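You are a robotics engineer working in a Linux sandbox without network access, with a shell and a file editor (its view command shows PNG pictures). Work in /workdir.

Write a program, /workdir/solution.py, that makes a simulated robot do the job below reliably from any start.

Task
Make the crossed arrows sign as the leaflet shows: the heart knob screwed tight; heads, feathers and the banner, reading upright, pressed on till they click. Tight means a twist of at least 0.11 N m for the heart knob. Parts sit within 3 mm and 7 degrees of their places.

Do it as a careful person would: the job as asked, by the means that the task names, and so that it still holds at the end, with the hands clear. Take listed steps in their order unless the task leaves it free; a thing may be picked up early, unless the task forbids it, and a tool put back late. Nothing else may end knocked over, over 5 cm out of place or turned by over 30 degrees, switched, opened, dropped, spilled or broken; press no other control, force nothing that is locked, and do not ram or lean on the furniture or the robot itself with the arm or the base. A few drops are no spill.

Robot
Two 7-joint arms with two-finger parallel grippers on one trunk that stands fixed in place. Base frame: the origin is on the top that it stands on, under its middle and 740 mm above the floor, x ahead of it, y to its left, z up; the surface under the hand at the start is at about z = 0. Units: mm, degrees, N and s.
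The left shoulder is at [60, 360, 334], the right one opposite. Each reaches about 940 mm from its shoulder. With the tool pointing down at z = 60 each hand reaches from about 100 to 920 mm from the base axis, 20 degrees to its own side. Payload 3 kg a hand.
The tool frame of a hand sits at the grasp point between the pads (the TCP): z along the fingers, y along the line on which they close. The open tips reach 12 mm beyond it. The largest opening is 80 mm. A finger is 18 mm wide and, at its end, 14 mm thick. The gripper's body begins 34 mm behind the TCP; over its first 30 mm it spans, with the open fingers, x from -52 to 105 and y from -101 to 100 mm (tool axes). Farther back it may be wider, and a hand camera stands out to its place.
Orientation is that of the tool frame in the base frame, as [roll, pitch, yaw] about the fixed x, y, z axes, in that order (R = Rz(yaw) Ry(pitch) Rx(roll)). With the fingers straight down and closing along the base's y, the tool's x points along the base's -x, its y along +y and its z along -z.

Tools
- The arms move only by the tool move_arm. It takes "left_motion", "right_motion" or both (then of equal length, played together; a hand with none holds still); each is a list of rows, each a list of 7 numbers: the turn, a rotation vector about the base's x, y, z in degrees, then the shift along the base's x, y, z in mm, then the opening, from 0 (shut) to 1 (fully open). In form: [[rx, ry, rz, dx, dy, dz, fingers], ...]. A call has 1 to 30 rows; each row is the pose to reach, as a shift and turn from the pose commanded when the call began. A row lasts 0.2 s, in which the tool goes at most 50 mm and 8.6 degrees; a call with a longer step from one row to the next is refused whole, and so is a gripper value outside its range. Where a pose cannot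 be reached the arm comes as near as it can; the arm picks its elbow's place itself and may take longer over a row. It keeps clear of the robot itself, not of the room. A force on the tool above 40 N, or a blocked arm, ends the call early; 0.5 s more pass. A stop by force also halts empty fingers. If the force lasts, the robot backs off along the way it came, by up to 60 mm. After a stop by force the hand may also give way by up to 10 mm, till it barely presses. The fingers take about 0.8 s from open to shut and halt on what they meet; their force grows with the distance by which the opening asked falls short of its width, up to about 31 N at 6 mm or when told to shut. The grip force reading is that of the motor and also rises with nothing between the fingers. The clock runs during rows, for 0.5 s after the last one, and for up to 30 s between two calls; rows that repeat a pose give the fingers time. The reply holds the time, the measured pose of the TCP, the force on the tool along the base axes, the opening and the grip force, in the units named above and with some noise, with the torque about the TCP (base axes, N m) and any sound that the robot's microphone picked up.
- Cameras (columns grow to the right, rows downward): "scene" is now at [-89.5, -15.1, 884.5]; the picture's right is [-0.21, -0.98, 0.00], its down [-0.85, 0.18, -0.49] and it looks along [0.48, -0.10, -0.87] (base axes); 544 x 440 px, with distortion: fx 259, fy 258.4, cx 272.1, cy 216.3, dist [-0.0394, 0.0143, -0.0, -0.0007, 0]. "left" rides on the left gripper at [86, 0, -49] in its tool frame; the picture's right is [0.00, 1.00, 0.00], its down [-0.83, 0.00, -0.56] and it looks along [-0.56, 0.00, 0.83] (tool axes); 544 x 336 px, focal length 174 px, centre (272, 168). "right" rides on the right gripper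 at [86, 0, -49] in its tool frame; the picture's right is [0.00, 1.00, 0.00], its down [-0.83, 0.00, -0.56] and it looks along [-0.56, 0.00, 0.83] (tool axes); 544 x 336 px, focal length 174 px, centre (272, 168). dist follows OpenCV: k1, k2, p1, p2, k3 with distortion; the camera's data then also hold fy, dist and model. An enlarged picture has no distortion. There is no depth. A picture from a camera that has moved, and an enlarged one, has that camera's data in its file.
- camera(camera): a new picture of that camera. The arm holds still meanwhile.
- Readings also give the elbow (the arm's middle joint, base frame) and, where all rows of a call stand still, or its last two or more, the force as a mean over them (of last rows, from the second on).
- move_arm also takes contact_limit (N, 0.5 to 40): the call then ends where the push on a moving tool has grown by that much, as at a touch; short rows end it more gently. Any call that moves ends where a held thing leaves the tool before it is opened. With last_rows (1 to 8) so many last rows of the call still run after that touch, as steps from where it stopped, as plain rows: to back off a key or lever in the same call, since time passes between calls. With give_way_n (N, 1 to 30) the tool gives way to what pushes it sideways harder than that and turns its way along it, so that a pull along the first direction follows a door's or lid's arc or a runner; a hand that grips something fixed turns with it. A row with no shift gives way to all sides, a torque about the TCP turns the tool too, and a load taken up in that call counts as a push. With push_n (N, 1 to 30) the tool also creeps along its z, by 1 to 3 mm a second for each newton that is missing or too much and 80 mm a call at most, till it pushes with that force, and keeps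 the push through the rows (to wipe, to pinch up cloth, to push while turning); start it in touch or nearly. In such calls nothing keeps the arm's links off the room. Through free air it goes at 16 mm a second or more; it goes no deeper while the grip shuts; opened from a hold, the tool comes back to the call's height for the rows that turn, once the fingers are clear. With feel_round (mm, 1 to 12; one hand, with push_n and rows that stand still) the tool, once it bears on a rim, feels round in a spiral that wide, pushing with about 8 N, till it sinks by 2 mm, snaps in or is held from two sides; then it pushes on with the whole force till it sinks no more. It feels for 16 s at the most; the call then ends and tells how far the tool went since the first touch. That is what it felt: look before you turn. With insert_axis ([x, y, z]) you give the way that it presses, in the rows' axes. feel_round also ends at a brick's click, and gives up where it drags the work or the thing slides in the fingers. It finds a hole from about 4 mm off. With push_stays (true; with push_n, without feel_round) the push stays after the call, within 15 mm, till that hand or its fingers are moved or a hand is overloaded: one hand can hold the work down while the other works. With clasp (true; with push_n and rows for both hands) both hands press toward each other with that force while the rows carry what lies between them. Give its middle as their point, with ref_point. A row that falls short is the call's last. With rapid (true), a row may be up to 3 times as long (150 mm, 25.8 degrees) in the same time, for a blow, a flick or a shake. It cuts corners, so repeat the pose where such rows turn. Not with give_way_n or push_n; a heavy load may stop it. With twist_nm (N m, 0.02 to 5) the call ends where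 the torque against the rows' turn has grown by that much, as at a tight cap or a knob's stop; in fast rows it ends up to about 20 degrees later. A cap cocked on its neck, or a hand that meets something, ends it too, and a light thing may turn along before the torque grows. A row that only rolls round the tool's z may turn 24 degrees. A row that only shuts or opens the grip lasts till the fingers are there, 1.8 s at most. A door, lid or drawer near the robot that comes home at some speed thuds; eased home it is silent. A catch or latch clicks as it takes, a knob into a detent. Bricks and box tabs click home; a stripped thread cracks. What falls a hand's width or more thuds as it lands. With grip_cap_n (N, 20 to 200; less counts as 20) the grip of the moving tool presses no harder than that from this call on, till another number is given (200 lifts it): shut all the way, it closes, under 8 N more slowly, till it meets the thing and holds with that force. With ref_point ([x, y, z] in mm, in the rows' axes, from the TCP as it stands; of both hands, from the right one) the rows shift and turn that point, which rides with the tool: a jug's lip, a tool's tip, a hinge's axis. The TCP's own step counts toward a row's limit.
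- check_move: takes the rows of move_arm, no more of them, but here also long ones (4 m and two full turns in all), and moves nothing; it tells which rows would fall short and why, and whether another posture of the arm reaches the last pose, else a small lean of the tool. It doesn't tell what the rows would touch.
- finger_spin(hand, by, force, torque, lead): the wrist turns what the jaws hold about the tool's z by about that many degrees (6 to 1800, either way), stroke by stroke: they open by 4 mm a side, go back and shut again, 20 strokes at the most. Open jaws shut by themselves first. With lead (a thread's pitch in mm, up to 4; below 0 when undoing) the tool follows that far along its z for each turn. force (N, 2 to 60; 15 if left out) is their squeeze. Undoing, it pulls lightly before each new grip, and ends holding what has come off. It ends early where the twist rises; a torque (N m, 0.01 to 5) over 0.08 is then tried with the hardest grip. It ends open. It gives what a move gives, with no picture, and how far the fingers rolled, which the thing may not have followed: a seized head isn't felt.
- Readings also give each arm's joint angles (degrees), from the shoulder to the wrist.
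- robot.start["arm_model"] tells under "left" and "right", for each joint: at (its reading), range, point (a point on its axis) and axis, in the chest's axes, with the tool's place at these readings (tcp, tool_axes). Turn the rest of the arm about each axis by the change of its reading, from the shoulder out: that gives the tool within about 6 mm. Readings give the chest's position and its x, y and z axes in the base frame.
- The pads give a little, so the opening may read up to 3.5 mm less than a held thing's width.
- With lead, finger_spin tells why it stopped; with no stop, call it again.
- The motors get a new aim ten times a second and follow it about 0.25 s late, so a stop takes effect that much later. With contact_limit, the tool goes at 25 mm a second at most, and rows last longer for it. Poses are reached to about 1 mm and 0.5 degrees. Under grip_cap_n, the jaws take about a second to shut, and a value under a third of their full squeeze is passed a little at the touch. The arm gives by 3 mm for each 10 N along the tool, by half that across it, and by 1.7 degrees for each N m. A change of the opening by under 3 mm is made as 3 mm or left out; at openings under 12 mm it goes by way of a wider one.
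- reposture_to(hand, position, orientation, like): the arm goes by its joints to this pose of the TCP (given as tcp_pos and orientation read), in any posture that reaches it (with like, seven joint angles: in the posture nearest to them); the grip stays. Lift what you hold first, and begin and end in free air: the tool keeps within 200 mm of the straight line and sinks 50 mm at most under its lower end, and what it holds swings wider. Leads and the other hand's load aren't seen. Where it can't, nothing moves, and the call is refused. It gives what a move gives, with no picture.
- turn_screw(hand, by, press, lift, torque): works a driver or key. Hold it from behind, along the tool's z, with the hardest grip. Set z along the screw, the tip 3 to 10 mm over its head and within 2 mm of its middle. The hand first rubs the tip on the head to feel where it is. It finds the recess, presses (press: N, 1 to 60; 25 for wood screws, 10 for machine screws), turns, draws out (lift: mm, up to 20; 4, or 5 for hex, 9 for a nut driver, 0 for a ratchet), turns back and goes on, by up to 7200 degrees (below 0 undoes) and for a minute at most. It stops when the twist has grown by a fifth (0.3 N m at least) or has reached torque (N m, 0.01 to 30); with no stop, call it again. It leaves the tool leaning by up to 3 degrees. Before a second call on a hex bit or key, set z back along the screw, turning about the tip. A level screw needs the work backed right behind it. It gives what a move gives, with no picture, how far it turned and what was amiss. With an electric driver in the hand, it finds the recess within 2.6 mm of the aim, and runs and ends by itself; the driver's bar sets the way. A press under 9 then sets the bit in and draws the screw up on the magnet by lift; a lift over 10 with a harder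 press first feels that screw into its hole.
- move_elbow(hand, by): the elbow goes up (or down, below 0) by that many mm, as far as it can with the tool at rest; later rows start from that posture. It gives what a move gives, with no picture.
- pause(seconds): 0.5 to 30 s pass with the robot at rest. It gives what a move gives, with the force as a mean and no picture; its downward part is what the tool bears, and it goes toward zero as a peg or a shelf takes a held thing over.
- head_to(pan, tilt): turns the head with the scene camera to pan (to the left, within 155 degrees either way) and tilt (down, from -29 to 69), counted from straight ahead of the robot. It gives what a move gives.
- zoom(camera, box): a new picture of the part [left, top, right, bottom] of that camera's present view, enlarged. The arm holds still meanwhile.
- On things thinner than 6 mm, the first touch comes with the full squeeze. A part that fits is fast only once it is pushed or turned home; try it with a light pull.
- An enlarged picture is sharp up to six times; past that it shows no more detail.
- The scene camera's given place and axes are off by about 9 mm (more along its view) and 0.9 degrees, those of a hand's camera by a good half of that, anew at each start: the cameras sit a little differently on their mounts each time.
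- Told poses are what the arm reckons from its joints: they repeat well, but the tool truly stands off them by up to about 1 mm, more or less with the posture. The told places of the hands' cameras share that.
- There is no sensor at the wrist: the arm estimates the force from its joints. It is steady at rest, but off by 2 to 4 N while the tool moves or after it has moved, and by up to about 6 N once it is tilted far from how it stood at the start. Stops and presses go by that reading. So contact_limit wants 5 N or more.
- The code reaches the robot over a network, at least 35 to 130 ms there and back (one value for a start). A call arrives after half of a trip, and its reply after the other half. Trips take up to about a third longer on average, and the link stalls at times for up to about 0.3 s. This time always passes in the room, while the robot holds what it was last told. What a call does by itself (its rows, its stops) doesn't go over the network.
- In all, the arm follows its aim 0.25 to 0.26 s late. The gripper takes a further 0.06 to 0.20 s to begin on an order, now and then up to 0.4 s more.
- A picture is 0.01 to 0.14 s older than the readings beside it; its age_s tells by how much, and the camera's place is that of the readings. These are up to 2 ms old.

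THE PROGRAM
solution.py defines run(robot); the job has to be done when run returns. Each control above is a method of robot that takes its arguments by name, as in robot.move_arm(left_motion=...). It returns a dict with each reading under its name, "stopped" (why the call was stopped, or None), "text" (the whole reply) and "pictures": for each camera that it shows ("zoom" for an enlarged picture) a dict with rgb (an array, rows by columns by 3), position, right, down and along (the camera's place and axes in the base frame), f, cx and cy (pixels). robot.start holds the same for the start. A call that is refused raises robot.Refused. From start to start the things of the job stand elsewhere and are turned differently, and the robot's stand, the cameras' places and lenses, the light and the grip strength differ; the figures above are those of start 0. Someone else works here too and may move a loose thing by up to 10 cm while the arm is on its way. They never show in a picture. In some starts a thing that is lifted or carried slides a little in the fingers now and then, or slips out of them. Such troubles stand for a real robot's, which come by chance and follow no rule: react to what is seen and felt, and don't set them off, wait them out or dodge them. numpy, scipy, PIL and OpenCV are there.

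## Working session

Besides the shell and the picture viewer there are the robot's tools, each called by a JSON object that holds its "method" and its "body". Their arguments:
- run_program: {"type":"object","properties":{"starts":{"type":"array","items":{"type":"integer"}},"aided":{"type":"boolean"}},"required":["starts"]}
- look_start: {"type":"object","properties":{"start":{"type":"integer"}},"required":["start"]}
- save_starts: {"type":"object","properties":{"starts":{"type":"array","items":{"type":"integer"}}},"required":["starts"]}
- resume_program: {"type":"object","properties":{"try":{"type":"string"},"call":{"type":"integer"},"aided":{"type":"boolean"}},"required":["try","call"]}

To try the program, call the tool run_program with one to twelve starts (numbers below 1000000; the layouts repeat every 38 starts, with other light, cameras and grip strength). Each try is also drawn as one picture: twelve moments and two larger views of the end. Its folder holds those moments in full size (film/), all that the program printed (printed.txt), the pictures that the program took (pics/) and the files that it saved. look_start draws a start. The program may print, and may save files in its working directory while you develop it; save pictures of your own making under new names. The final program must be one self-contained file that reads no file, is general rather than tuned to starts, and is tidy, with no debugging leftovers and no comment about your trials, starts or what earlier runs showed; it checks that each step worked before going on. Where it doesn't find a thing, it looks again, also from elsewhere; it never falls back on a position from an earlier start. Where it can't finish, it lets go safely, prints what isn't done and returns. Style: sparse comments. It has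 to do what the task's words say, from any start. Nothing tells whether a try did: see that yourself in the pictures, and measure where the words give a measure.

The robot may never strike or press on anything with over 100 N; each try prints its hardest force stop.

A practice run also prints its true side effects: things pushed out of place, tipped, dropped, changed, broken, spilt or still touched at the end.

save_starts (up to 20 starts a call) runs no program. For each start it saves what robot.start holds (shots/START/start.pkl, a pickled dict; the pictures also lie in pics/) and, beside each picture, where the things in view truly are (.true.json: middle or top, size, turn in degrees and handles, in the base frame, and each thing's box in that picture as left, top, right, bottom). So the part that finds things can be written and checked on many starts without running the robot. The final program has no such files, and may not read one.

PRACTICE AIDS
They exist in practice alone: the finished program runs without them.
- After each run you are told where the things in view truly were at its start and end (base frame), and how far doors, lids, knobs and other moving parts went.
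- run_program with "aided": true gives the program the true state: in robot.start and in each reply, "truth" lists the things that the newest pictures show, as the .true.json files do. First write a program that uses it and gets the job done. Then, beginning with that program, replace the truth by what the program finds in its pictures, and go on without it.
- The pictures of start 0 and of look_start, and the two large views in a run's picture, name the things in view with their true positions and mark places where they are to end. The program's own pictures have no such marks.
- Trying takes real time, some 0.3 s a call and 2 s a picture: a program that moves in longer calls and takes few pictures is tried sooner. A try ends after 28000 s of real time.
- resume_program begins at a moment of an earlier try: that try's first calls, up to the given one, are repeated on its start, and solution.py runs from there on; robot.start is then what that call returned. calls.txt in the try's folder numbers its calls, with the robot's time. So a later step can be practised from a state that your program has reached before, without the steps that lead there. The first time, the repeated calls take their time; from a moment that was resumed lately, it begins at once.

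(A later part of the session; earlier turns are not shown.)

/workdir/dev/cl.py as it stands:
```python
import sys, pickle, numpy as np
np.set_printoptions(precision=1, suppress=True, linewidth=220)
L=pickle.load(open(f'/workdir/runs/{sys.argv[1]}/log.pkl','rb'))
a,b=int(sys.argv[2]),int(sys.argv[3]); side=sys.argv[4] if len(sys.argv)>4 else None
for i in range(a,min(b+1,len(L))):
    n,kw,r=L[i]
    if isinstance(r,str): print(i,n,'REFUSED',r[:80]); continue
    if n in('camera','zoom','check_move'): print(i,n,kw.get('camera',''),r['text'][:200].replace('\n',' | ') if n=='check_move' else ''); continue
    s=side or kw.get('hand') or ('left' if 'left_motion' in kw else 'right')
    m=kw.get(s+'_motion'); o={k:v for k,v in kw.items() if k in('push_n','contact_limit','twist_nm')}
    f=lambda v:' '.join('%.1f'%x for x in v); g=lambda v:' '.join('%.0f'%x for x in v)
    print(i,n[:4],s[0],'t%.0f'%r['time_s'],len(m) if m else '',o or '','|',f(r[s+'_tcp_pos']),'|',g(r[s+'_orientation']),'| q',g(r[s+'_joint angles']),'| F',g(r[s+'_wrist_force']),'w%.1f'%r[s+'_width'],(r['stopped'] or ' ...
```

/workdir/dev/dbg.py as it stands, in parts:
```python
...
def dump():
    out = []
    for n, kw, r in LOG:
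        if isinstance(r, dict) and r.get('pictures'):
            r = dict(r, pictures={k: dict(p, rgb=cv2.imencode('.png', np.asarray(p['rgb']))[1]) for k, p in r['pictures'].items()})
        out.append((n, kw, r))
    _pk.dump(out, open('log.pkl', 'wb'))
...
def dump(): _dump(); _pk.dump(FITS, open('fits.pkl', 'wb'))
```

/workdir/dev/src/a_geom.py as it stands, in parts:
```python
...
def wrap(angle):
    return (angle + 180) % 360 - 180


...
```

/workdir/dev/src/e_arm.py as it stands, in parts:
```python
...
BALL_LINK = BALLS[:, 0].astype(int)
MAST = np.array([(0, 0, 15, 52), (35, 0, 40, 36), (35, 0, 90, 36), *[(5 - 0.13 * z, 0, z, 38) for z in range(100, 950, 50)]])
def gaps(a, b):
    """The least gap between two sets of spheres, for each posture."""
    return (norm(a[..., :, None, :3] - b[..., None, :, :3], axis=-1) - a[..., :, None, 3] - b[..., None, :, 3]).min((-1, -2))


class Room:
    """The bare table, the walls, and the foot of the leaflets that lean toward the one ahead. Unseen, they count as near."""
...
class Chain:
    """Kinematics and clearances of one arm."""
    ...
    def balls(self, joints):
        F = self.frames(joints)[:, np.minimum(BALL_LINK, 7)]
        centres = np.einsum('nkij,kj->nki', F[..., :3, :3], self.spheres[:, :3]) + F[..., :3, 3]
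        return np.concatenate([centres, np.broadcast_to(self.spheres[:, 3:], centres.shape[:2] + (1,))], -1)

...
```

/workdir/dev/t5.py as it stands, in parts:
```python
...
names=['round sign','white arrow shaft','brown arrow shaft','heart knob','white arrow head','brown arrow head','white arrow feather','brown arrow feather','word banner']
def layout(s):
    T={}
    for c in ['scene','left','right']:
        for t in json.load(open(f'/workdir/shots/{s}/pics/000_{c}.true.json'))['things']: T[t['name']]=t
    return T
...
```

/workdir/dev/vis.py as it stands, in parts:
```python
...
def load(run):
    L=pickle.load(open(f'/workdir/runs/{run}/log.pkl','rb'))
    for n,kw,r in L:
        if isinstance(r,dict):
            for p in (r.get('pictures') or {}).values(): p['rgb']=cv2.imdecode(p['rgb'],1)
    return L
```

```bash
cd /workdir; python3 dev/cl.py 028_start22 296 330
```

```text
296 move l t499 4  | 329.2 69.3 61.9 | -180 0 -45 | q 46 12 1 156 -1 13 -177 | F -0 -1 -1 w43.6  
297 move l t500 1  | 329.2 69.3 62.0 | 180 0 -45 | q 46 12 1 156 -1 13 -177 | F 0 -0 -1 w43.6  
298 camera left 
299 zoom left 
300 move l t501 1  | 330.0 67.8 61.8 | 180 0 -45 | q 46 12 1 155 -1 13 -177 | F 0 -1 -0 w43.6  
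301 move l t502 1  | 328.8 69.3 61.7 | -180 -0 -45 | q 47 12 0 156 -2 12 -177 | F 2 0 -0 w43.6  
302 move l t502 1  | 330.3 68.9 61.6 | -180 0 -45 | q 46 12 1 156 -1 13 -177 | F 1 0 -0 w43.6  
303 move l t503 1  | 329.1 69.2 62.6 | -180 0 -45 | q 46 12 1 156 -1 13 -177 | F 1 -1 -1 w43.6  
304 move l t504 1  | 329.0 68.5 61.6 | -180 0 -45 | q 46 12 1 156 -1 13 -177 | F 1 -0 -0 w43.6  
305 move l t506 17 {'contact_limit': 8} | 329.5 68.1 55.1 | -180 0 -45 | q 47 13 0 155 -1 12 -176 | F 1 -1 1 w43.6 stopped in row 10 (left hand): the force on the to 
306 move l t508 10 {'contact_limit': 8} | 329.5 68.2 55.1 | -180 0 -45 | q 47 13 0 155 -2 12 -176 | F 1 -0 -0 w43.6 stopped in row 5 (left hand): the force on the too 
307 move l t510 5  | 329.2 69.4 80.9 | -180 0 -45 | q 46 8 1 156 -1 16 -176 | F 1 -0 -2 w43.6  
308 check_move  every row is in reach
309 move l t510 1  | 329.3 69.4 80.7 | -180 0 -45 | q 46 8 1 156 -1 16 -177 | F 2 -0 -2 w43.6  
310 camera left 
311 camera left 
312 zoom left 
313 move l t512 4  | 330.0 67.8 62.3 | -180 0 -45 | q 46 12 1 156 -2 13 -176 | F 0 -0 1 w43.6  
314 move l t513 1  | 329.1 69.4 61.1 | 180 -1 -45 | q 45 12 1 156 -2 11 -176 | F -0 -1 0 w43.6  
315 move l t514 1  | 329.1 69.8 62.3 | -180 -1 -45 | q 45 12 2 156 -2 11 -177 | F 0 -2 -0 w43.6  
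316 move l t515 1  | 329.9 68.3 62.0 | -180 -0 -45 | q 46 12 1 156 -3 12 -176 | F -0 -1 0 w43.6  
317 move l t516 1  | 329.2 68.6 61.0 | -180 0 -45 | q 46 12 1 156 -2 12 -176 | F 0 -1 1 w43.6  
318 camera left 
319 zoom left 
320 move l t517 4  | 329.0 69.2 81.3 | -180 0 -45 | q 45 8 2 156 -2 16 -176 | F 1 -2 -1 w43.6  
321 move l t522 18 {'contact_limit': 8} | 329.2 69.0 65.2 | -180 0 -45 | q 45 11 2 156 -2 13 -176 | F 1 -2 2 w43.6  
322 move l t526 18 {'contact_limit': 8} | 329.0 68.9 48.1 | -180 0 -45 | q 45 15 2 155 -3 10 -175 | F 1 -1 1 w43.6  
323 move l t528 18 {'contact_limit': 8} | 329.0 69.2 46.3 | -180 0 -45 | q 45 15 2 155 -3 10 -175 | F 0 -1 1 w43.6 stopped in row 6 (left hand): the force on the too snap
324 move l t530 18 {'contact_limit': 8} | 329.0 69.2 46.3 | -180 0 -45 | q 45 15 2 155 -3 10 -175 | F 0 -1 1 w43.6 stopped in row 5 (left hand): the force on the too 
325 move l t531 2  | 329.0 69.2 46.2 | -180 0 -45 | q 45 15 2 155 -3 10 -175 | F 0 -2 0 w53.6  
326 move l t533 6  | 329.1 68.9 71.0 | -180 0 -45 | q 44 10 3 156 -3 14 -175 | F 0 -1 -2 w53.6  
327 move l t534 4  | 328.9 69.5 136.1 | -180 0 -45 | q 43 -3 5 157 0 26 -178 | F 1 -1 -1 w53.6  
328 repo l t539   | 326.6 69.4 135.5 | -180 -0 134 | q 34 -3 13 157 2 26 1 | F 0 -2 0 w53.6  
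329 camera left 
330 zoom left 
```

```bash
cd /workdir; python3 dev/cl.py 028_start0 249 315 | grep -v "camera\|zoom" | cut -c1-260
```

```text
250 repo r t464   | 533.3 -201.5 162.1 | -150 -17 -77 | q 71 10 -57 143 -84 8 -9 | F -0 0 -0 w63.5  
251 repo r t467   | 203.1 -319.1 106.3 | 180 15 35 | q 88 17 -74 162 -158 -30 -43 | F 0 0 -1 w63.5  
254 check_move  right hand would fall short: row 1, 2 (row 1: the arm would meet the robot's body; short by 4.0 mm and 0.0 degrees; another posture of the arm reaches the last pose)
255 repo r t477   | 189.4 -293.5 113.7 | 180 15 5 | q 90 13 -78 164 -152 -32 -20 | F 0 -2 -1 w63.5  
258 check_move  right hand would fall short: row 1, 2 (row 1: the arm would meet the robot's body; short by 51.0 mm and 0.0 degrees; another posture of the arm reaches the last pose)
259 repo r t494   | 526.7 -234.5 147.0 | -178 37 -153 | q 9 13 -1 158 -21 -28 3 | F -1 0 -1 w63.5  
260 repo r t498   | 195.0 -321.8 113.6 | 180 15 35 | q -47 12 78 164 154 -31 20 | F 1 -2 0 w63.5  
263 check_move  right hand would fall short: row 1, 2 (row 1: the arm would meet the robot's body; short by 52.0 mm and 0.0 degrees; another posture of the arm reaches the last pose)
264 repo r t508   | 192.7 -298.9 114.2 | -180 15 65 | q -18 6 61 164 158 -30 -0 | F -0 -0 -1 w63.5  
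267 check_move  right hand would fall short: row 1, 2 (row 1: the arm would meet the robot's body; short by 64.0 mm and 0.0 degrees; another posture of the arm reaches the last pose)
268 repo r t518   | 190.4 -296.8 113.6 | 180 15 35 | q -37 13 73 162 157 -31 23 | F -1 -1 0 w63.5  
271 check_move  right hand would fall short: row 1, 2 (row 1: the arm would meet the robot's body; short by 6.0 mm and 0.0 degrees; another posture of the arm reaches the last pose)
272 repo r t531   | 508.9 -55.8 243.3 | 173 49 -157 | q 35 6 2 153 10 -28 1 | F -0 1 -2 w63.5  
273 repo r t536   | 194.9 -318.8 114.0 | -180 15 6 | q 85 14 -80 164 -154 -32 -26 | F -1 1 1 w63.5  
276 check_move  right hand would fall short: row 1, 2 (row 1: the arm would meet the robot's body; short by 53.0 mm and 0.0 degrees; another posture of the arm reaches the last pose)
277 repo r t551   | 194.9 -316.2 114.0 | -180 15 -25 | q 41 4 -42 164 -162 -28 6 | F -1 0 -2 w63.5  
280 check_move  right hand would fall short: row 1, 2 (row 1: the arm would meet the robot's body; short by 69.0 mm and 0.0 degrees; another posture of the arm reaches the last pose)
281 repo r t569   | 499.0 -618.0 212.1 | 173 -36 -49 | q 3 -1 -37 144 -81 16 -87 | F 1 0 -0 w63.5  
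282 repo r t572   | 270.2 -835.1 329.7 | 180 -0 -66 | q -57 -5 -9 124 -1 60 -179 | F -0 -0 -1 w63.5  
283 repo l t575   | 546.2 104.0 232.9 | -172 -18 26 | q 13 7 19 126 -29 48 -101 | F -0 2 1 w25.5  
284 reposture_to REFUSED it found no way there; nothing moved
285 reposture_to REFUSED it found no way there; nothing moved
286 repo l t578   | 521.6 -172.8 300.4 | -170 -21 -48 | q 19 24 36 102 -38 43 -152 | F 1 1 1 w25.5  
287 reposture_to REFUSED it found no way there; nothing moved
288 repo l t594   | 570.4 228.4 376.9 | 175 -17 68 | q 1 -9 17 124 -17 60 -86 | F 1 1 1 w25.5  
289 repo l t597   | 380.0 449.9 400.4 | -180 -0 -180 | q -27 -42 9 146 6 76 -22 | F 2 1 1 w25.5  
290 repo r t600   | 512.8 -572.8 180.2 | 164 -30 -29 | q 7 4 -35 144 -79 15 -100 | F 1 -1 0 w63.5  
291 reposture_to REFUSED it found no way there; nothing moved
292 reposture_to REFUSED it found no way there; nothing moved
293 repo r t604   | 183.7 -304.4 113.8 | 180 15 5 | q -87 -15 96 166 -150 -32 -26 | F 0 -1 -1 w63.5  
296 check_move  right hand would fall short: row 1, 2, 3 (row 1: the arm would meet the robot's body; short by 54.0 mm and 0.0 degrees; another posture of the arm reaches the last pose)
297 repo r t615   | 487.7 -191.8 216.0 | -144 14 -75 | q -82 -9 84 155 -68 -28 -21 | F 0 1 -1 w63.5  
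298 repo r t618   | 652.8 -421.5 393.7 | -159 64 -168 | q -79 -7 76 144 11 -28 -10 | F -0 1 0 w63.5  
299 repo r t622   | 184.9 -306.4 113.9 | 180 15 36 | q -47 14 83 165 153 -32 27 | F -0 -1 0 w63.5  
302 check_move  right hand would fall short: row 1, 2, 3 (row 1: the arm would meet the robot's body; short by 54.0 mm and 0.0 degrees; another posture of the arm reaches the last pose)
303 reposture_to REFUSED it found no way there; nothing moved
304 reposture_to REFUSED it found no way there; nothing moved
305 reposture_to REFUSED it found no way there; nothing moved
306 repo r t634   | 271.9 -259.7 148.6 | 169 -0 42 | q 44 -4 -0 158 156 -28 23 | F -1 -1 0 w63.5  
307 reposture_to REFUSED it found no way there; nothing moved
308 reposture_to REFUSED it found no way there; nothing moved
309 repo r t646   | 582.7 -493.5 272.7 | 165 40 170 | q -2 -4 -9 141 77 16 -78 | F -0 2 -0 w63.5  
310 repo r t649   | 269.7 -835.3 330.1 | -180 0 -66 | q -58 -5 -8 124 -1 60 -180 | F -0 0 1 w63.5  
311 repo l t652   | 542.8 129.1 233.2 | -175 -12 29 | q 0 5 28 129 -22 46 -107 | F 2 1 1 w25.5  
312 repo l t655   | 193.8 -294.9 115.1 | 180 -30 -115 | q 24 53 52 112 -51 17 -192 | F 0 -1 1 w25.5  
315 check_move  left hand would fall short: row 1, 2 (row 1: the arm would meet the robot's body; short by 18.0 mm and 0.0 degrees; another posture of the arm reaches the last pose)
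```

```bash
cd /workdir; ls dev | tr '\n' ' '; cat dev/t19.py; ls shots | head -50 | tr '\n' ' '; ls shots/0 shots/0/pics
```

```text
cl.py dbg.py fv.py geo.py kin0.py lib0.py m0.png m1.png m2.png m2.py m3.png m3.py mk.sh mont.py pk.py pre0.py replay.py src survey.py t1.py t10.py t11.py t12.py t13.py t14.py t15.py t16.py t17.py t18.py t19.py t2.py t20.py t21.py t3.py t4.py t5.py t6.py t7.py t8.py t9.py tr.sh v.png v2.png vis.py x1.py x2.py x3.py x4.py x5.py x6.py x7.py x8.py from t5 import *
class R: pass
def setup(s):
    r=R(); r.start=pickle.load(open(f'/workdir/shots/{s}/start.pkl','rb')); T=layout(s); b=Job(r); room=b.room
    room.wall=(740. if max(t['centre'][0] for t in T.values())>700 or 'light switch rocker' not in T else 690.)-20; room.foot[:]=room.wall
    G=room.GRID; room.table[:]=(G[...,0]>0)&(G[...,0]<room.wall)&(G[...,1]>min(-480,min(t['centre'][1] for n,t in T.items() if n in names)-60))&(G[...,1]<340)
    for n,t in T.items():
        if 'leaflet' in n and 'size' in t:
            m=np.abs(G[0,:,1]-t['centre'][1])<t['size'][0]/2+15; room.foot[m]=t['centre'][0]-t['size'][1]/2-10
    room.table&=G[...,0]<room.foot
    for n,th in zip(names,[b.sign,*b.parts]):
        if n in T:
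            th.pose=frame(*T[n]['centre'][:2],0,T[n]['yaw']); th.seen_closely=True
            P=lattice(th.shape.low,th.shape.high,2).reshape(-1,3); P=P[th.shape.height_at(P)>0]
            room.table[room.cells(*apply(th.pose,P).T[:2])]=False
    for a in b.arms:
        a.calibrated=True; a.pose=a.home; q=a.chain.solve(a.home); a.joints=a.parked=q[a.chain.strain(q,np.array([[0,0,5000,1.]])).argmin()]
    return b,T
def mount(b,p):
    if p.pose is not None:
        P=lattice(p.shape.low,p.shape.high,2).reshape(-1,3); b.room.table[b.room.cells(*apply(p.pose,P).T[:2])]=True
    p.pose=p.goal(); p.placed=True
if __name__=='__main__':
  for s in map(int,sys.argv[1:]):
    b,T=setup(s); out=[]; t0=time.time()
    for p in b.parts:
        seats=b.seat_costs(p,p.goal()); m=min(seats.values())
        if m==np.inf: out.append('SHIFT')
        elif p.pose is None: out.append('?')
        else:
            w=b.plan(p,seats)
            out.append('DRAG(%d,%d)'%tuple(p.pose[:2,3]) if w is None else w[0].side[0]+('relay%d'%p.grips[w[1]].tilt if w[3] is not None else '')+('!%d'%m if m>4 else ''))
        mount(b,p)
    print(s,'sign',xyz(b.sign.pose)[[0,1,5]].astype(int),' '.join(out),'%.0fs'%(time.time()-t0),flush=True)
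0 1 10 11 12 13 14 15 16 17 18 19 2 20 21 22 23 24 25 26 27 28 29 3 30 31 32 33 34 35 36 37 4 5 6 7 8 9 shots/0:
pics
start.pkl

shots/0/pics:
000_left.json
000_left.png
000_left.true.json
000_right.json
000_right.png
000_right.true.json
000_scene.json
000_scene.png
000_scene.true.json
```

```bash
cd /workdir; cat dev/src/a_geom.py dev/src/b_shapes.py
```

```text
"""Assembles the crossed arrows sign. Units: mm, degrees, N. Poses are 4x4 matrices in the base frame."""
import itertools
from collections import namedtuple

import cv2
import numpy as np
from numpy.linalg import inv, norm
from scipy import ndimage, optimize
from scipy.spatial.transform import Rotation


class Trouble(Exception):
    """A step did not work out."""


Grip = namedtuple('Grip', 'pose width tilt mounts')


# ---------------------------------------------------------------- poses

def frame(x=0.0, y=0.0, z=0.0, yaw=0.0, pitch=0.0, roll=0.0):
    T = np.eye(4)
    T[:3, :3] = Rotation.from_euler('xyz', [roll, pitch, yaw], degrees=True).as_matrix()
    T[:3, 3] = x, y, z
    return T


def tool(x=0.0, y=0.0, z=0.0, yaw=0.0, tilt=0.0):
    """Fingers down, the camera looking toward yaw; a positive tilt turns the camera downward."""
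    return frame(x, y, z, yaw, tilt) @ np.diag([-1.0, 1.0, -1.0, 1.0])


def twist(d):
    T = np.eye(4)
    T[:3, :3] = Rotation.from_rotvec(d[3:], degrees=True).as_matrix()
    T[:3, 3] = d[:3]
    return T


def untwist(T):
    return np.r_[T[:3, 3], Rotation.from_matrix(T[:3, :3]).as_rotvec(degrees=True)]


def apply(T, points):
    return np.asarray(points, float) @ T[:3, :3].T + T[:3, 3]


def raised(T, dz):
    return frame(z=dz) @ T


def at_height(T, z):
    return raised(T, z - T[2, 3])


def heading(T):
    return np.degrees(np.arctan2(T[1, 0], T[0, 0]))


def lean(T):
    return np.degrees(np.arccos(np.clip(T[2, 2], -1, 1)))


def wrap(angle):
    return (angle + 180) % 360 - 180


def apart(A, B):
    d = untwist(inv(A) @ B)
    return norm(d[:3]), norm(d[3:])


def unit(v):
    return v / np.maximum(norm(v, axis=-1, keepdims=True), 1e-9)


def arc(x, y, r, a0=0, a1=360, n=16):
    a = np.radians(np.linspace(a0, a1, n, endpoint=a1 - a0 < 360))
    return np.c_[x + r * np.cos(a), y + r * np.sin(a)]


def box(x0, x1, y0, y1):
    return np.array([(x0, y0), (x1, y0), (x1, y1), (x0, y1)], float)


def mirrored(half):
    return np.array(list(half) + [(x, -y) for x, y in half[::-1] if y], float)


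# ---------------------------------------------------------------- shapes

class Shape:
    """Upright slabs with holes, tapered pegs and painted lines; gives edge samples and a solid test."""
    CELL = 0.4

    def __init__(self, slabs, holes=(), pegs=(), lines=(), step=1.5):
        self.slabs, self.holes, self.pegs, self.step = slabs, holes, pegs, step
        outline = np.vstack([poly for poly, _, _ in slabs])
        self.low, self.high = outline.min(0) - 2, outline.max(0) + 2
        self.radius = norm(outline, axis=1).max()
        size = np.ceil((self.high - self.low) / self.CELL).astype(int)
        self.top = np.full(size[::-1], -1.0, np.float32)
        self.bottom = np.full(size[::-1], 99.0, np.float32)
        for poly, z0, z1 in slabs:
            mask = np.zeros(size[::-1], np.uint8)
            cv2.fillPoly(mask, [np.int32(((poly - self.low) / self.CELL - 0.5) * 16)], 1, shift=4)
            self.top[mask > 0] = np.maximum(self.top[mask > 0], z1)
            self.bottom[mask > 0] = np.minimum(self.bottom[mask > 0], z0)
        y, x = (np.indices(self.top.shape) + 0.5) * self.CELL + self.low[::-1, None, None]
        for px, py, _, z1, r, tip, taper in pegs:
            d = np.hypot(x - px, y - py)
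            self.top = np.where(d < r + 0.2, z1 - taper * np.clip((d - tip) / (r - tip), 0, 1), self.top)
        self.top, self.bottom = ndimage.minimum_filter(self.top, 3), ndimage.maximum_filter(self.bottom, 3)
        self.height = float(self.top.max())
        segments = []
        for poly, z0, z1 in slabs:
            for a, b, c in zip(np.roll(poly, 1, 0), poly, np.roll(poly, -1, 0)):
                segments += [((*b, z), (*c, z)) for z in (z0, z1)]
                if unit(b - a) @ unit(c - b) < 0.6:
                    segments.append(((*b, z0), (*b, z1)))
        rings = list(holes)
        for px, py, z0, z1, r, tip, _ in pegs:
            rings += [(px, py, z0, r), (px, py, z1, tip)]
        self.points, self.tangents = self.sample([*segments, *lines])
        self.slab_edges = len(self.sample(segments)[0])
        for px, py, z, r in rings:
            ring = np.c_[arc(0, 0, 1, n=int(6 + 5 * r)), np.zeros(int(6 + 5 * r))]
            self.points = np.vstack([self.points, ring * r + (px, py, z)])
            self.tangents = np.vstack([self.tangents, np.cross([0, 0, 1], ring)])
        self.corners = np.vstack([np.c_[poly, np.full(len(poly), z)] for poly, *zs in slabs for z in zs])

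    def sample(self, segments, step=None):
        points, tangents = [], []
        for a, b in np.array(segments, float):
            n = max(1, round(norm(b - a) / (step or self.step)))
            points.append(a + np.outer((np.arange(n) + 0.5) / n, b - a))
            tangents.append(np.tile(unit(b - a), (n, 1)))
        return np.vstack(points), np.vstack(tangents)

    def edges(self, eye):
        """Edge samples as seen from eye (own frame), with the flanks of the pegs."""
        flanks = []
        for px, py, z0, z1, r, tip, taper in self.pegs:
            toward = np.r_[eye[:2] - (px, py), 0]
            if norm(toward) > 0.4 * abs(eye[2] - z1):
                for side in np.outer([1, -1], np.cross([0, 0, 1], unit(toward))):
                    flanks.append((side * r + (px, py, z0), side * r + (px, py, z1 - taper)))
        if not flanks:
            return self.points, self.tangents
        points, tangents = self.sample(flanks, 0.8)
        return np.vstack([self.points, points]), np.vstack([self.tangents, tangents])

    def cells(self, points):
        cell = np.floor((points[..., :2] - self.low) / self.CELL).astype(int)
        return cell[..., 1].clip(0, self.top.shape[0] - 1), cell[..., 0].clip(0, self.top.shape[1] - 1)

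    def height_at(self, points):
        return self.top[self.cells(points)]

    def contains(self, points):
        cells = self.cells(points)
        return (points[..., 2] < self.top[cells] - 0.25) & (points[..., 2] > self.bottom[cells] + 0.25)


def feather_outline():
    notches = [(x - 10.5 * k, y) for k in range(5) for x, y in ((19.3, 22), (20.9, 18.3), (17.5, 18.3), (13.5, 22))]
    return mirrored([(38, 8), (24, 22), *notches, (-38, 22), (-24, 0)])


def heart_outline(x=11.57, y=7.43, r=13.43, tip=-24.08):
    first = np.degrees(np.arctan2(tip - y, -x) + np.arccos(r / np.hypot(x, y - tip)))
    lobe = arc(x, y, r, first, np.degrees(np.arccos(-x / r)), 24)
    return np.vstack([[(0, tip)], lobe, lobe[-2::-1] * (-1, 1)])


def shaft_shape(lap_low, lap_high):
    slabs = [(box(-100, -8.45, -7.9, 7.9), 0, 14), (box(8.45, 100, -7.9, 7.9), 0, 14), (box(-8.45, 8.45, -7.9, 7.9), lap_low, lap_high)]
    stripes = [((x, -8, 14), (x, 8, 14)) for x in (-43.9, -40.25, -36.9, -33.25)]
    pegs = [(x, 0, 14, 23.2, 2.5, 1, 2.5) for x in (-92, -62, 78, 91)]
    return Shape(slabs, [(0, 0, lap_high, 3.55)], pegs, stripes)


def sign_shape():
    guides = apply(frame(yaw=45), [(x, y, 0) for x in (-36, 36) for y in (-11.6, 11.6)])
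    pegs = [(x, y, 18, 27, 3, 1.2, 2.5) for x, y, _ in guides]
    pegs += [(x, -92, 18, 27, 2.5, 1, 2.5) for x in (-30, 30)] + [(0, 0, 18, 41, 3, 2.25, 1)]
    planks = [((-w, y + d, 18), (w, y + d, 18))
              for y, w in ((-70.5, 92), (-23.5, 112), (23.5, 112), (70.5, 92)) for d in (-0.66, 0.66)]
    return Shape([(arc(0, 0, 120, n=180), 0, 15.6), (arc(0, 0, 118.7, n=180), 15.6, 18)], (), pegs, planks, 4)


SIGN = sign_shape()
SHAFTS = shaft_shape(0, 7), shaft_shape(7, 14)
HEAD = Shape([(mirrored([(29, 0), (-15, 22), (-29, 22), (-25, 0)]), 0, 10)], [(x, 0, 10, 3.1) for x in (-17.5, -4.5)])
FEATHER = Shape([(feather_outline(), 0, 10)], [(x, 0, 10, 3.1) for x in (-7, 23)])
BANNER = Shape([(mirrored([(36.3, 0), (40, 14), (-40, 14), (-36.3, 0)]), 0, 10)], [(x, 0, 10, 3.1) for x in (-30, 30)])
KNOB = Shape([(heart_outline(), 12, 26), (arc(0, 0, 12, n=40), 0, 12)])
```

```bash
cd /workdir/dev; sed -n 1,30p t5.py; cat > t22.py <<'EOF'
from t5 import *
for s in range(38):
    T=layout(s); out=[]
    for n in names:
        if n not in T: out.append('no '+n); continue
        c=np.array(T[n]['centre'][:2]); 
        for b,side in (((60,-360),'R'),((60,360),'L')):
            r=norm(c-b)
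            if r<275: out.append('%s %s r%d b%d a%d'%(n.replace('arrow ',''),side,r,np.degrees(np.arctan2(*(c-b)[::-1])),wrap(T[n]['yaw']-np.degrees(np.arctan2(*(c-b)[::-1])))))
    print(s,'sign',np.int32(T[names[0]]['centre'][:2]),int(T[names[0]]['yaw']),'|','; '.join(out))
EOF
python3 t22.py
```

```text
from vis import *
import time
names=['round sign','white arrow shaft','brown arrow shaft','heart knob','white arrow head','brown arrow head','white arrow feather','brown arrow feather','word banner']
def layout(s):
    T={}
    for c in ['scene','left','right']:
        for t in json.load(open(f'/workdir/shots/{s}/pics/000_{c}.true.json'))['things']: T[t['name']]=t
    return T
def trueroom(T):
    r=Room(); r.wall=740. if max(t['centre'][0] for t in T.values())>700 or 'light switch rocker' not in T else 690.; r.foot[:]=2000
    for n,t in T.items():
        if 'leaflet' in n and 'size' in t:
            m=np.abs(r.YS-t['centre'][1])<t['size'][0]/2+5; r.foot[m]=t['centre'][0]-t['size'][1]/2
    return r
if __name__=='__main__':
  for s in range(38):
    st=pickle.load(open(f'/workdir/shots/{s}/start.pkl','rb')); T=layout(s); room=trueroom(T)
    C={h:Chain(h,st,room) for h in('left','right')}; far=np.array([[0,0,5000,1.]])
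    def best(h,P):
        q=C[h].solve(P)
        return C[h].strain(q,far).min() if len(q) else np.inf
    S=frame(*T['round sign']['centre'][:2],0,T['round sign']['yaw']); W=S@frame(z=18,yaw=45); B=S@frame(z=18,yaw=135)
    goal=dict(zip(names[1:],[W,B,S@frame(z=32),W@frame(96.5,0,14),B@frame(96.5,0,14),W@frame(-87,0,14),B@frame(-87,0,14),S@frame(0,-94,18)]))
    out=[]
    for n,G in goal.items():
        if n not in T: out.append('   ?    '); continue
        P=frame(*T[n]['centre'][:2],0,T[n]['yaw'])
        def grips(tilt):
            if 'shaft' in n: return [tool(x,0,14,a,tilt) for x in(-20,20) for a in(0,180)]
            if 'knob' in n: return [tool(0,0,26,a,tilt) for a in(45,135,225,315)]
0 sign [332 -38] -87 | white head R r144 b19 a-73; brown head L r208 b-20 a164; brown feather R r273 b-14 a31
1 sign [364 -92] -91 | brown shaft R r226 b25 a-24; white head R r193 b-4 a79; white feather L r237 b-58 a-45
2 sign [ 342 -309] -92 | heart knob R r161 b-50 a-107; white head R r251 b-34 a-31; brown head R r160 b72 a145
3 sign [ 381 -510] -85 | white head R r128 b-50 a92; brown head R r134 b45 a-157
4 sign [325 -47] -88 | brown shaft R r268 b23 a-34; heart knob R r125 b-3 a-59; white feather L r243 b-28 a-118; brown feather R r213 b-26 a-158
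5 sign [368   0] 3 | heart knob R r178 b-13 a32; white head R r263 b20 a127; brown head L r195 b-49 a-177; white feather L r274 b-8 a69
6 sign [374 -13] -84 | white shaft L r227 b-51 a-129; white head R r250 b13 a-133; brown head L r209 b-6 a100; word banner R r202 b42 a-161
7 sign [ 325 -470] -90 | white shaft R r267 b13 a-13; brown head R r216 b38 a132
8 sign [ 366 -307] -170 | word banner R r261 b-62 a-160
9 sign [254  21] -92 | brown head L r245 b-22 a-56
10 sign [363 -62] -94 | brown shaft R r195 b39 a-30; heart knob R r170 b0 a59
11 sign [ 339 -441] -87 | no heart knob; white feather R r188 b77 a107
12 sign [314  -1] -93 | white head R r143 b87 a-125; white feather L r269 b-79 a128; word banner R r180 b61 a17
13 sign [360  11] 3 | heart knob R r272 b70 a-121; brown head L r140 b-31 a-38; white feather L r208 b-75 a-40
14 sign [391  -8] -93 | brown shaft R r238 b75 a-40; heart knob R r217 b-8 a73; brown head L r251 b-42 a147; white feather L r213 b-58 a-34; word banner R r200 b30 a2
15 sign [ 356 -336] -88 | no white arrow head
16 sign [ 349 -422] 11 | white shaft R r226 b32 a-37
17 sign [351 -36] -88 | white shaft L r211 b-47 a-158; heart knob R r251 b-4 a-16; brown head L r227 b2 a-90; brown feather R r179 b71 a-73; word banner R r201 b35 a19
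18 sign [263 -32] 78 | heart knob R r248 b-8 a-176; white head R r165 b51 a151; white feather L r251 b-38 a-139; brown feather R r210 b13 a-153
19 sign [ 344 -394] -105 | heart knob R r213 b-80 a77
20 sign [ 374 -434] -87 | white shaft R r123 b-15 a100; brown head R r135 b56 a136
21 sign [366 -37] 0 | heart knob R r258 b-11 a124; white head R r232 b10 a-112
22 sign [385  15] 89 | brown shaft R r274 b38 a127; heart knob R r203 b2 a-95
23 sign [ 390 -304] -86 | brown head R r204 b55 a18; no word banner
24 sign [ 365 -462] -89 | white head R r163 b-70 a-122; white feather R r201 b39 a11
25 sign [373   9] -97 | white shaft L r240 b-38 a-123; brown shaft R r220 b60 a21; brown feather R r241 b-6 a109
26 sign [240 -80] -4 | brown shaft R r222 b9 a30; no heart knob
27 sign [ 361 -124] -97 | white shaft L r193 b-57 a-63; white head R r197 b-9 a134
28 sign [ 330 -417] -8 | white shaft R r226 b33 a-30; no heart knob
29 sign [340  -8] 173 | brown shaft R r159 b39 a-113; heart knob R r246 b-13 a-89; brown head L r244 b-18 a43; word banner R r232 b20 a104
30 sign [ 317 -328] 18 | round sign R r258 b7 a10; no heart knob
31 sign [322 -35] -87 | heart knob R r253 b6 a-113; white head R r143 b39 a158; brown head L r165 b-30 a152
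32 sign [ 203 -113] 170 | white shaft L r224 b-61 a-145; heart knob R r183 b18 a62; brown feather R r272 b-20 a-30
33 sign [ 338 -236] -88 | brown shaft R r223 b-16 a4; no heart knob; no brown arrow feather
34 sign [ 295 -353] 139 | round sign R r235 b1 a137; no brown arrow feather
35 sign [ 320 -247] -88 | white head R r138 b-43 a-92; white feather R r164 b67 a41; no word banner
36 sign [202  88] -168 | brown shaft R r198 b-18 a-169; heart knob R r253 b2 a6; white head R r229 b44 a136; white feather L r257 b-4 a30
37 sign [333   9] -8 | white shaft L r127 b-66 a67; white head R r215 b29 a-14
```

```bash
cd /workdir
cd dev; cat vis.py | head -20; cat > t23.py <<'EOF'
from t5 import *
import glob,collections
txt=collections.Counter()
for f in sorted(glob.glob('/workdir/runs/0*/log.pkl')):
    try: L=pickle.load(open(f,'rb'))
    except Exception as e: continue
    for e in L:
        if len(e)!=3: continue
        n,kw,r=e
        if isinstance(r,str): txt[n,r[:100]]+=1
        elif n=='check_move':
            import re
            txt[n,re.sub(r'row [\d, ]+|[\d.]+','#',r['text'])[:200]]+=1
for k,v in txt.most_common(): print(v,k)
EOF
python3 t23.py; cat x6.py | head -60
```

```text
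import sys,pickle,glob,json,os
os.chdir("/workdir")
sys.path.insert(0,'/workdir/dev')
exec(''.join(open(f).read() for f in sorted(glob.glob('/workdir/dev/src/[a-z]_*.py'))))
np.set_printoptions(precision=2,suppress=True,linewidth=170)
WHITE_SHAFT,BROWN_SHAFT=SHAFTS
SH={'round sign':SIGN,'white arrow shaft':WHITE_SHAFT,'brown arrow shaft':BROWN_SHAFT,'white arrow head':HEAD,'brown arrow head':HEAD,'white arrow feather':FEATHER,'brown arrow feather':FEATHER,'heart knob':KNOB,'word banner':BANNER}
def toolpose(r,h):
    o=r[h+'_orientation']; return frame(*r[h+'_tcp_pos'],o[2],o[1],o[0])
def draw(view,things,up=2,gamma=.7):
    im=cv2.resize((255*(view.rgb.clip(0,255)/255)**gamma).astype(np.uint8),None,fx=up,fy=up,interpolation=cv2.INTER_CUBIC)
    for sh,T in things:
        P=apply(T,sh.edges(apply(inv(T),view.eye))[0]); u=view.project(P); ok=view.shows(u)&~view.hidden(P,things)
        for x,y in (u[ok]+.5)*up-.5: cv2.circle(im,(int(x*16),int(y*16)),14,(0,255,255),-1,cv2.LINE_AA,4)
    return im
def save(fn,ims,cols=2):
    H=max(i.shape[0] for i in ims);W=max(i.shape[1] for i in ims)
    ims=[cv2.copyMakeBorder(i if i.ndim==3 else np.dstack([i]*3),0,H-i.shape[0],0,W-i.shape[1],cv2.BORDER_CONSTANT) for i in ims]
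    while len(ims)%cols: ims.append(np.zeros_like(ims[0]))
    cv2.imwrite(fn,np.vstack([np.hstack(ims[r:r+cols]) for r in range(0,len(ims),cols)])[:,:,::-1])
186 ('reposture_to', 'it found no way there; nothing moved')
88 ('check_move', 'every row is in reach')
9 ('check_move', "right hand would fall short: #(#: the arm would meet the robot's body; short by # mm and # degrees; another posture of the arm reaches the last pose)")
6 ('check_move', 'right hand would fall short: #(#: joint # at its end (# is at the shoulder); short by # mm and # degrees; another posture of the arm reaches the last pose)')
6 ('check_move', "right hand would fall short: #(#: the arm would meet the robot's body; short by # mm and # degrees; no clear posture reaches the last pose from here; it does with the tool turned by [-#, #, #] degrees")
6 ('check_move', "right hand would fall short: #(#: the arm would meet the robot's body; short by # mm and # degrees; no clear posture reaches the last pose from here; it does with the tool turned by [#, #, #] degrees ")
5 ('check_move', 'right hand would fall short: #(#: joint # at its end (# is at the shoulder); short by # mm and # degrees; no clear posture reaches the last pose from here; it does with the tool turned by [-#, #, #] d')
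5 ('check_move', 'right hand would fall short: #(#: joint # at its end (# is at the shoulder); short by # mm and # degrees; no clear posture reaches the last pose from here; it does with the tool turned by [#, #, #] de')
5 ('check_move', "left hand would fall short: #(#: the arm would meet the robot's body; short by # mm and # degrees; another posture of the arm reaches the last pose)")
1 ('check_move', "right hand would fall short: #(#: the arm would meet the robot's body; short by # mm and # degrees; no clear posture reaches the last pose from here)")
1 ('check_move', "right hand would fall short: #(#: the arm would meet the robot's body; short by # mm and # degrees; no clear posture reaches the last pose from here; it does with the tool turned by [#, #, -#] degrees")
1 ('check_move', "left hand would fall short: #(#: the arm would meet the robot's body; short by # mm and # degrees; no clear posture reaches the last pose from here; it does with the tool turned by [#, #, -#] degrees ")
import re
def run(robot):
    robot=Spy(robot); room=Room(); room.foot[:]=520
    L,R=Arm(robot,'left',room),Arm(robot,'right',room); L.other,R.other=R,L
    def probe(tag,poses,stage,flip):
        q,c=R.postures(stage); f=(np.abs(q[:,4])>100)==flip
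        if not f.any(): print(tag,'no posture'); return
        try: R.travel(stage,like=q[f][c[f].argmin()])
        except Trouble as e: print(tag,e); return
        txt=robot.check_move(**R.long_rows([R.pose,poses[0],poses[-1]]))['text']
        if tag in('mast 0','mast 90'): print(txt[:500])
        lo,hi=0,len(poses)
        while hi-lo>1:
            m=(lo+hi)//2
            if R.can_follow(poses[0],poses[m]): lo=m
            else: hi=m
        T=poses[lo]; q=R.chain.solve(T)
        if not len(q): print(tag,lo,'no ik'); return
        q=q[norm(q-R.joints,axis=1).argmin()]; b=R.chain.balls(q[None]); o=b[:,BALL_LINK>=2]
        print(tag,lo,T[:3,3].round(),'mast %.0f foot %.0f arm %.0f wrist %.0f'%(gaps(o,MAST)[0],gaps(o,R.chain.foot)[0],gaps(b[:,19:],b[:,:8])[0],gaps(b[:,BALL_LINK>=7],b[:,14:22])[0]),q.round())
    try:
        R.travel(tool(270,-835,330,114)); L.travel(tool(380,450,400,0))
        for yaw in (0,45,90,135,180):
            probe(f'mast {yaw}',[tool(x,-20,16,yaw) for x in range(270,50,-6)],tool(270,-20,100,yaw),False)
        for yaw in (0,90):
            probe(f'mastside {yaw}',[tool(70,y,16,yaw) for y in range(-130,-20,4)],tool(200,-130,100,yaw),True)
        def pol(r,az,z,yaw,t): return tool(60+r*np.cos(np.radians(az)),-360+r*np.sin(np.radians(az)),z,az+yaw,t)
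        for yaw,t in ((0,0),(90,0),(180,0),(0,30),(45,30),(90,30),(0,45),(90,45)):
          for flip in (True,False)[:1+(t>0)]:
            r0=250 if flip else 300
            probe(f'base {yaw} {t} {flip}',[pol(r,-40,16,yaw,t) for r in range(r0,60,-6)],pol(r0-t*flip,-40,100,yaw,t),flip)
    except Exception: _tb.print_exc()
```

```bash
cd /workdir/dev; cat > t24.py <<'EOF'
from t5 import *
import glob
np.set_printoptions(precision=0,suppress=True,linewidth=220)
def comps(C,q,O,qo):
    b=C.balls(q); ob=np.vstack([O.balls(qo)[0][:-3],O.foot]); K=BALL_LINK
    hand=b[:,(K>=7)&(K<9)]; wrist=b[:,(K>=4)&(K<7)]; body=b[:,(K>=2)&(K<9)]
    return np.c_[gaps(hand,C.foot),gaps(hand,b[:,:8]),gaps(wrist,C.foot),gaps(b[:,19:27],b[:,:8]),gaps(hand,b[:,14:22]),gaps(body,MAST),gaps(hand,ob),gaps(b[:,K==4],ob[:22]),gaps(b[:,(K==5)|(K==6)],ob)]
NAMES='hand-foot hand-l1 wrist-foot wrist-l1 hand-fore mast hand-other fore-other wrist-other'.split()
if __name__=='__main__':
  rows=[]
  for f in sorted(glob.glob('/workdir/runs/02[2-9]*/log.pkl')):
    L=pickle.load(open(f,'rb')); st=L[0][2]; C={h:Chain(h,st,Room()) for h in('left','right')}; last=st
    for i,(n,kw,r) in enumerate(L):
        if n=='reposture_to' and 'like' in kw:
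            h=kw['hand']; o='left' if h=='right' else 'right'; a=np.array(last[h+'_joint angles']); g=np.array(kw['like'])
            c=comps(C[h],a+np.linspace(0,1,21)[:,None]*(g-a),C[o],np.array(last[o+'_joint angles']))
            ok=not isinstance(r,str); dq=np.abs(np.array(r[h+'_joint angles'])-g).max() if ok else 0
            rows.append((ok,f.split('/')[-2],i,h[0],c[-1],c.min(0),dq,g))
        if isinstance(r,dict) and 'left_joint angles' in r: last=r
  pickle.dump(rows,open('/tmp/rows.pkl','wb'))
  print(NAMES)
  A=np.array([r[4] for r in rows if r[0] and r[6]<3]); print('accepted',len(A)); print(np.sort(A,0)[:6])
  seen=set()
  for r in rows:
    k=tuple((r[7]//8))
    if not r[0] and k not in seen: seen.add(k); print(r[1],r[2],r[3],r[4].clip(None,199),r[5].clip(None,199),r[7])
EOF
python3 t24.py | cut -c1-200 | head -60
```

```text
['hand-foot', 'hand-l1', 'wrist-foot', 'wrist-l1', 'hand-fore', 'mast', 'hand-other', 'fore-other', 'wrist-other']
accepted 463
[[ 51.  34. 110.  19.  41.  18.  32. 106.  38.]
 [ 56.  38. 115.  24.  41.  24.  41. 126.  39.]
 [ 57.  41. 116.  25.  41.  64.  45. 127.  39.]
 [ 63.  43. 117.  26.  41.  72.  47. 130.  41.]
 [ 63.  44. 120.  30.  41.  81.  47. 132.  47.]
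 [ 66.  47. 120.  32.  41.  81.  47. 133.  65.]]
027_start0 275 l [199. 199. 199. 199.  45. 104.  41. 132.  93.] [199. 199. 199. 199.  45. 104.  41. 132.  93.] [62. 50. 14. 77. 11. 76. 43.]
027_start0 281 l [199. 199. 199. 199.  57.  99.  45. 103.  38.] [199. 199. 199. 199.  57.  99.  41. 103.  38.] [ 65.  39.  13.  99.  10.  37. -77.]
027_start0 282 l [199. 199. 199. 199.  61. 125.  45. 111.  38.] [199. 199. 199. 199.  61. 125.  44. 111.  38.] [ 57.  41.  22. 100.  -0.  37. -71.]
027_start0 283 l [199. 199. 199. 199.  53.  73.  45.  94.  38.] [199. 199. 199. 199.  53.  73.  38.  94.  38.] [ 74.  38.   3.  99.  20.  38. -83.]
027_start0 284 l [199. 199. 199. 199.  67. 177.  45. 126.  38.] [199. 199. 199. 199.  61. 177.  45. 126.  38.] [ 43.  47.  38.  99. -20.  38. -59.]
027_start0 290 l [199. 199. 199. 199.  44.  64.  45.  90.  44.] [199. 199. 199. 199.  41.  64.  45.  90.  44.] [  74.   46.    2.   81.   11.   63. -134.]
027_start0 291 l [199. 199. 199. 199.  43.  97.  45. 100.  44.] [199. 199. 199. 199.  41.  97.  45. 100.  44.] [  64.   47.   16.   82.   -0.   62. -128.]
027_start0 292 l [199. 199. 199. 199.  47.  31.  45.  80.  40.] [199. 199. 199. 199.  41.  31.  45.  80.  40.] [  85.   47.  -13.   81.   23.   65. -140.]
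027_start0 293 l [199. 199. 199. 199.  41. 165.  45. 118.  44.] [199. 199. 199. 199.  41. 165.  45. 118.  44.] [  46.   55.   41.   81.  -23.   65. -116.]
027_start0 294 l [199. 199. 199. 199.  42. 199.  45. 126.  44.] [199. 199. 199. 199.  42. 178.  45. 126.  44.] [  39.   62.   53.   80.  -36.   69. -110.]
027_start0 295 l [199. 199. 199. 199.  64.  93.  47. 102.  47.] [199. 199. 199. 199.  48.  93.  47. 102.  47.] [ 69.  34.   9. 109.   9.  26. -46.]
027_start0 296 l [199. 199. 199. 199.  63. 113.  47. 109.  47.] [199. 199. 199. 199.  48. 113.  47. 109.  47.] [ 62.  35.  17. 109.   0.  26. -40.]
027_start0 297 l [199. 199. 199. 199.  64.  73.  47.  95.  47.] [199. 199. 199. 199.  48.  73.  47.  95.  47.] [ 77.  34.   1. 108.  18.  27. -52.]
027_start0 303 l [199. 199. 199. 199.  43. 100.  48. 102.  41.] [199. 199. 199. 199.  43. 100.  48. 102.  41.] [  65.   38.   12.   98.   10.   48. -106.]
027_start0 304 l [199. 199. 199. 199.  44. 130.  48. 110.  41.] [199. 199. 199. 199.  44. 130.  48. 110.  41.] [  56.   40.   23.   98.   -0.   47. -100.]
027_start0 305 l [199. 199. 199. 199.  42.  70.  48.  93.  41.] [199. 199. 199. 199.  42.  70.  48.  93.  41.] [  76.   37.   -0.   97.   20.   49. -112.]
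027_start0 306 l [199. 199. 199. 199.  50. 189.  48. 126.  41.] [199. 199. 199. 199.  50. 176.  48. 126.  41.] [ 40.  47.  43.  97. -20.  49. -88.]
027_start0 312 l [199. 199. 199. 199.  57.  95.  47.  98.  39.] [199. 199. 199. 199.  54.  95.  47.  98.  39.] [ 66.  40.  12.  96.  10.  39. -77.]
027_start0 314 l [199. 199. 199. 199.  53.  67.  47.  89.  39.] [199. 199. 199. 199.  53.  67.  47.  89.  39.] [ 75.  39.   1.  96.  20.  41. -83.]
027_start0 315 l [199. 199. 199. 199.  67. 175.  47. 123.  39.] [199. 199. 199. 199.  54. 173.  47. 123.  39.] [ 43.  48.  39.  96. -20.  41. -59.]
027_start0 321 l [199. 199. 199. 199.  57. 108.  47. 105.  39.] [199. 199. 199. 199.  57. 108.  47. 105.  39.] [ 63.  36.  15. 104.   9.  36. -77.]
027_start0 322 l [199. 199. 199. 199.  62. 133.  47. 113.  39.] [199. 199. 199. 199.  62. 133.  47. 113.  39.] [ 55.  38.  24. 104.  -0.  35. -71.]
027_start18 117 l [199. 199. 199. 199.  54.  69. 122. 110.  68.] [199. 199. 199. 199.  54.  69.  85. 110.  68.] [71. 66.  0. 46. -0. 68. 22.]
027_start18 119 l [199. 199. 199. 199.  51.  96. 122. 120.  77.] [199. 199. 199. 199.  51.  96. 111. 120.  77.] [ 62.  68.  20.  45. -20.  70.  28.]
027_start18 120 l [199. 199. 199. 199.  58.  46. 122. 100.  59.] [199. 199. 199. 199.  58.  46. 122. 100.  59.] [ 80.  68. -20.  45.  20.  70.  16.]
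027_start18 121 l [199. 199. 199. 199.  48. 129. 122. 129.  86.] [199. 199. 199. 199.  48. 129.  79. 106.  63.] [ 53.  73.  44.  43. -44.  75.  34.]
027_start18 122 l [199. 199. 199. 199.  63.  61. 111. 118.  77.] [199. 199. 199. 199.  61.  61. 111. 118.  77.] [ 76.  60. -11.  48.   6.  45. -11.]
027_start18 128 l [199. 199. 199. 199.  62.  34. 122.  89.  51.] [199. 199. 199. 199.  62.  34. 122.  89.  51.] [ 88.  73. -44.  43.  44.  75.  10.]
027_start22 105 l [199. 199. 199. 199.  65. 128.  81.  91.  50.] [199. 199. 199. 199.  41. 128.  81.  91.  50.] [ 55.  53.  27.  75. -25.  58. -52.]
027_start22 107 l [199. 199. 199. 199.  64. 165.  81.  99.  54.] [199. 199. 199. 199.  54. 165.  78.  99.  54.] [ 46.  58.  41.  74. -39.  62. -46.]
027_start22 108 l [199. 199. 199. 199.  66.  95.  81.  83.  41.] [199. 199. 199. 199.  54.  95.  81.  83.  41.] [ 64.  50.  13.  75. -12.  56. -58.]
027_start22 109 l [199. 199. 199. 199.  63. 199.  81. 106.  54.] [199. 199. 199. 199.  54. 199.  68. 106.  54.] [ 37.  68.  59.  72. -58.  70. -40.]
028_start0 284 l [199. 199. 199. 199.  76. 199.  35. 149.  53.] [199. 199. 199. 199.  41. 199.  35. 149.  53.] [  25.   57.   53.  107.  -53.   21. -191.]
028_start0 285 l [199. 199. 199. 199.  77. 199.  35. 147.  53.] [199. 199. 199. 199.  41. 199.  35. 147.  53.] [  29.   53.   48.  108.  -43.   17. -197.]
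028_start0 287 l [199. 199. 199. 199.  73. 199.  35. 150.  53.] [199. 199. 199. 199.  50. 199.  35. 150.  53.] [  20.   64.   60.  105.  -65.   27. -185.]
028_start0 291 r [ 59.  39. 116.  19.  54. 199. 199. 199. 199.] [ 59.  39. 116.  19.  41. 199. 199. 199. 199.] [  91.   13.  -82.  165. -153.  -31.  -22.]
028_start0 292 r [ 59.  39. 116.  21.  57. 199. 199. 199. 199.] [ 59.  39. 116.  21.  41. 199. 199. 199. 199.] [  87.   10.  -76.  164. -158.  -30.  -16.]
028_start0 303 r [ 46.  36. 107.  47.  64. 199. 199. 199. 199.] [ 44.  35. 107.  19.  61. 199. 199. 199. 199.] [ -5.   3.  46. 165. 163. -28.  -8.]
028_start0 304 r [ 46.  36. 107.  21.  67. 199. 199. 199. 199.] [ 46.  36. 107.  19.  61. 199. 199. 199. 199.] [-27.   5.  70. 166. 158. -29.  -2.]
028_start0 305 r [ 46.  36. 107.  10.  62. 199. 199. 199. 199.] [ 46.  36. 107.  10.  61. 199. 199. 199. 199.] [-42.  14.  89. 168. 145. -32.  16.]
028_start0 307 r [ 46.  36. 107.  10.  62. 199. 199. 199. 199.] [ 46.  36. 107.  10.  61. 199. 199. 199. 199.] [138. -14. -91. 168. 145. -32.  16.]
028_start0 308 r [ 46.  36. 107.  12.  63. 199. 199. 199. 199.] [ 46.  36. 107.  11.  61. 199. 199. 199. 199.] [140. -10. -95. 167. 149. -31.  10.]
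028_start3 243 r [ 54.  30. 107.  20.  49. 199. 199. 199. 199.] [ 54.  30. 107.  20.  49. 199. 199. 199. 199.] [  18.   13.  -75.  165. -158.  -29.  -31.]
028_start3 244 r [ 54.  30. 107.  24.  52. 199. 199. 199. 199.] [ 54.  30. 107.  24.  52. 199. 199. 199. 199.] [  14.   11.  -69.  164. -162.  -28.  -25.]
028_start3 246 r [ 54.  30. 107.  16.  43. 199. 199. 199. 199.] [ 54.  30. 107.  16.  43. 199. 199. 199. 199.] [  25.   22.  -86.  167. -144.  -32.  -49.]
028_start3 247 r [ 54.  30. 107.  16.  43. 199. 199. 199. 199.] [ 54.  30. 107.  16.  43. 199. 199. 199. 199.] [-155.  -22.   94.  167. -144.  -32.  -49.]
028_start3 248 r [ 54.  30. 107.  17.  45. 199. 199. 199. 199.] [ 54.  30. 107.  17.  45. 199. 199. 199. 199.] [-156.  -19.   97.  166. -149.  -31.  -43.]
```

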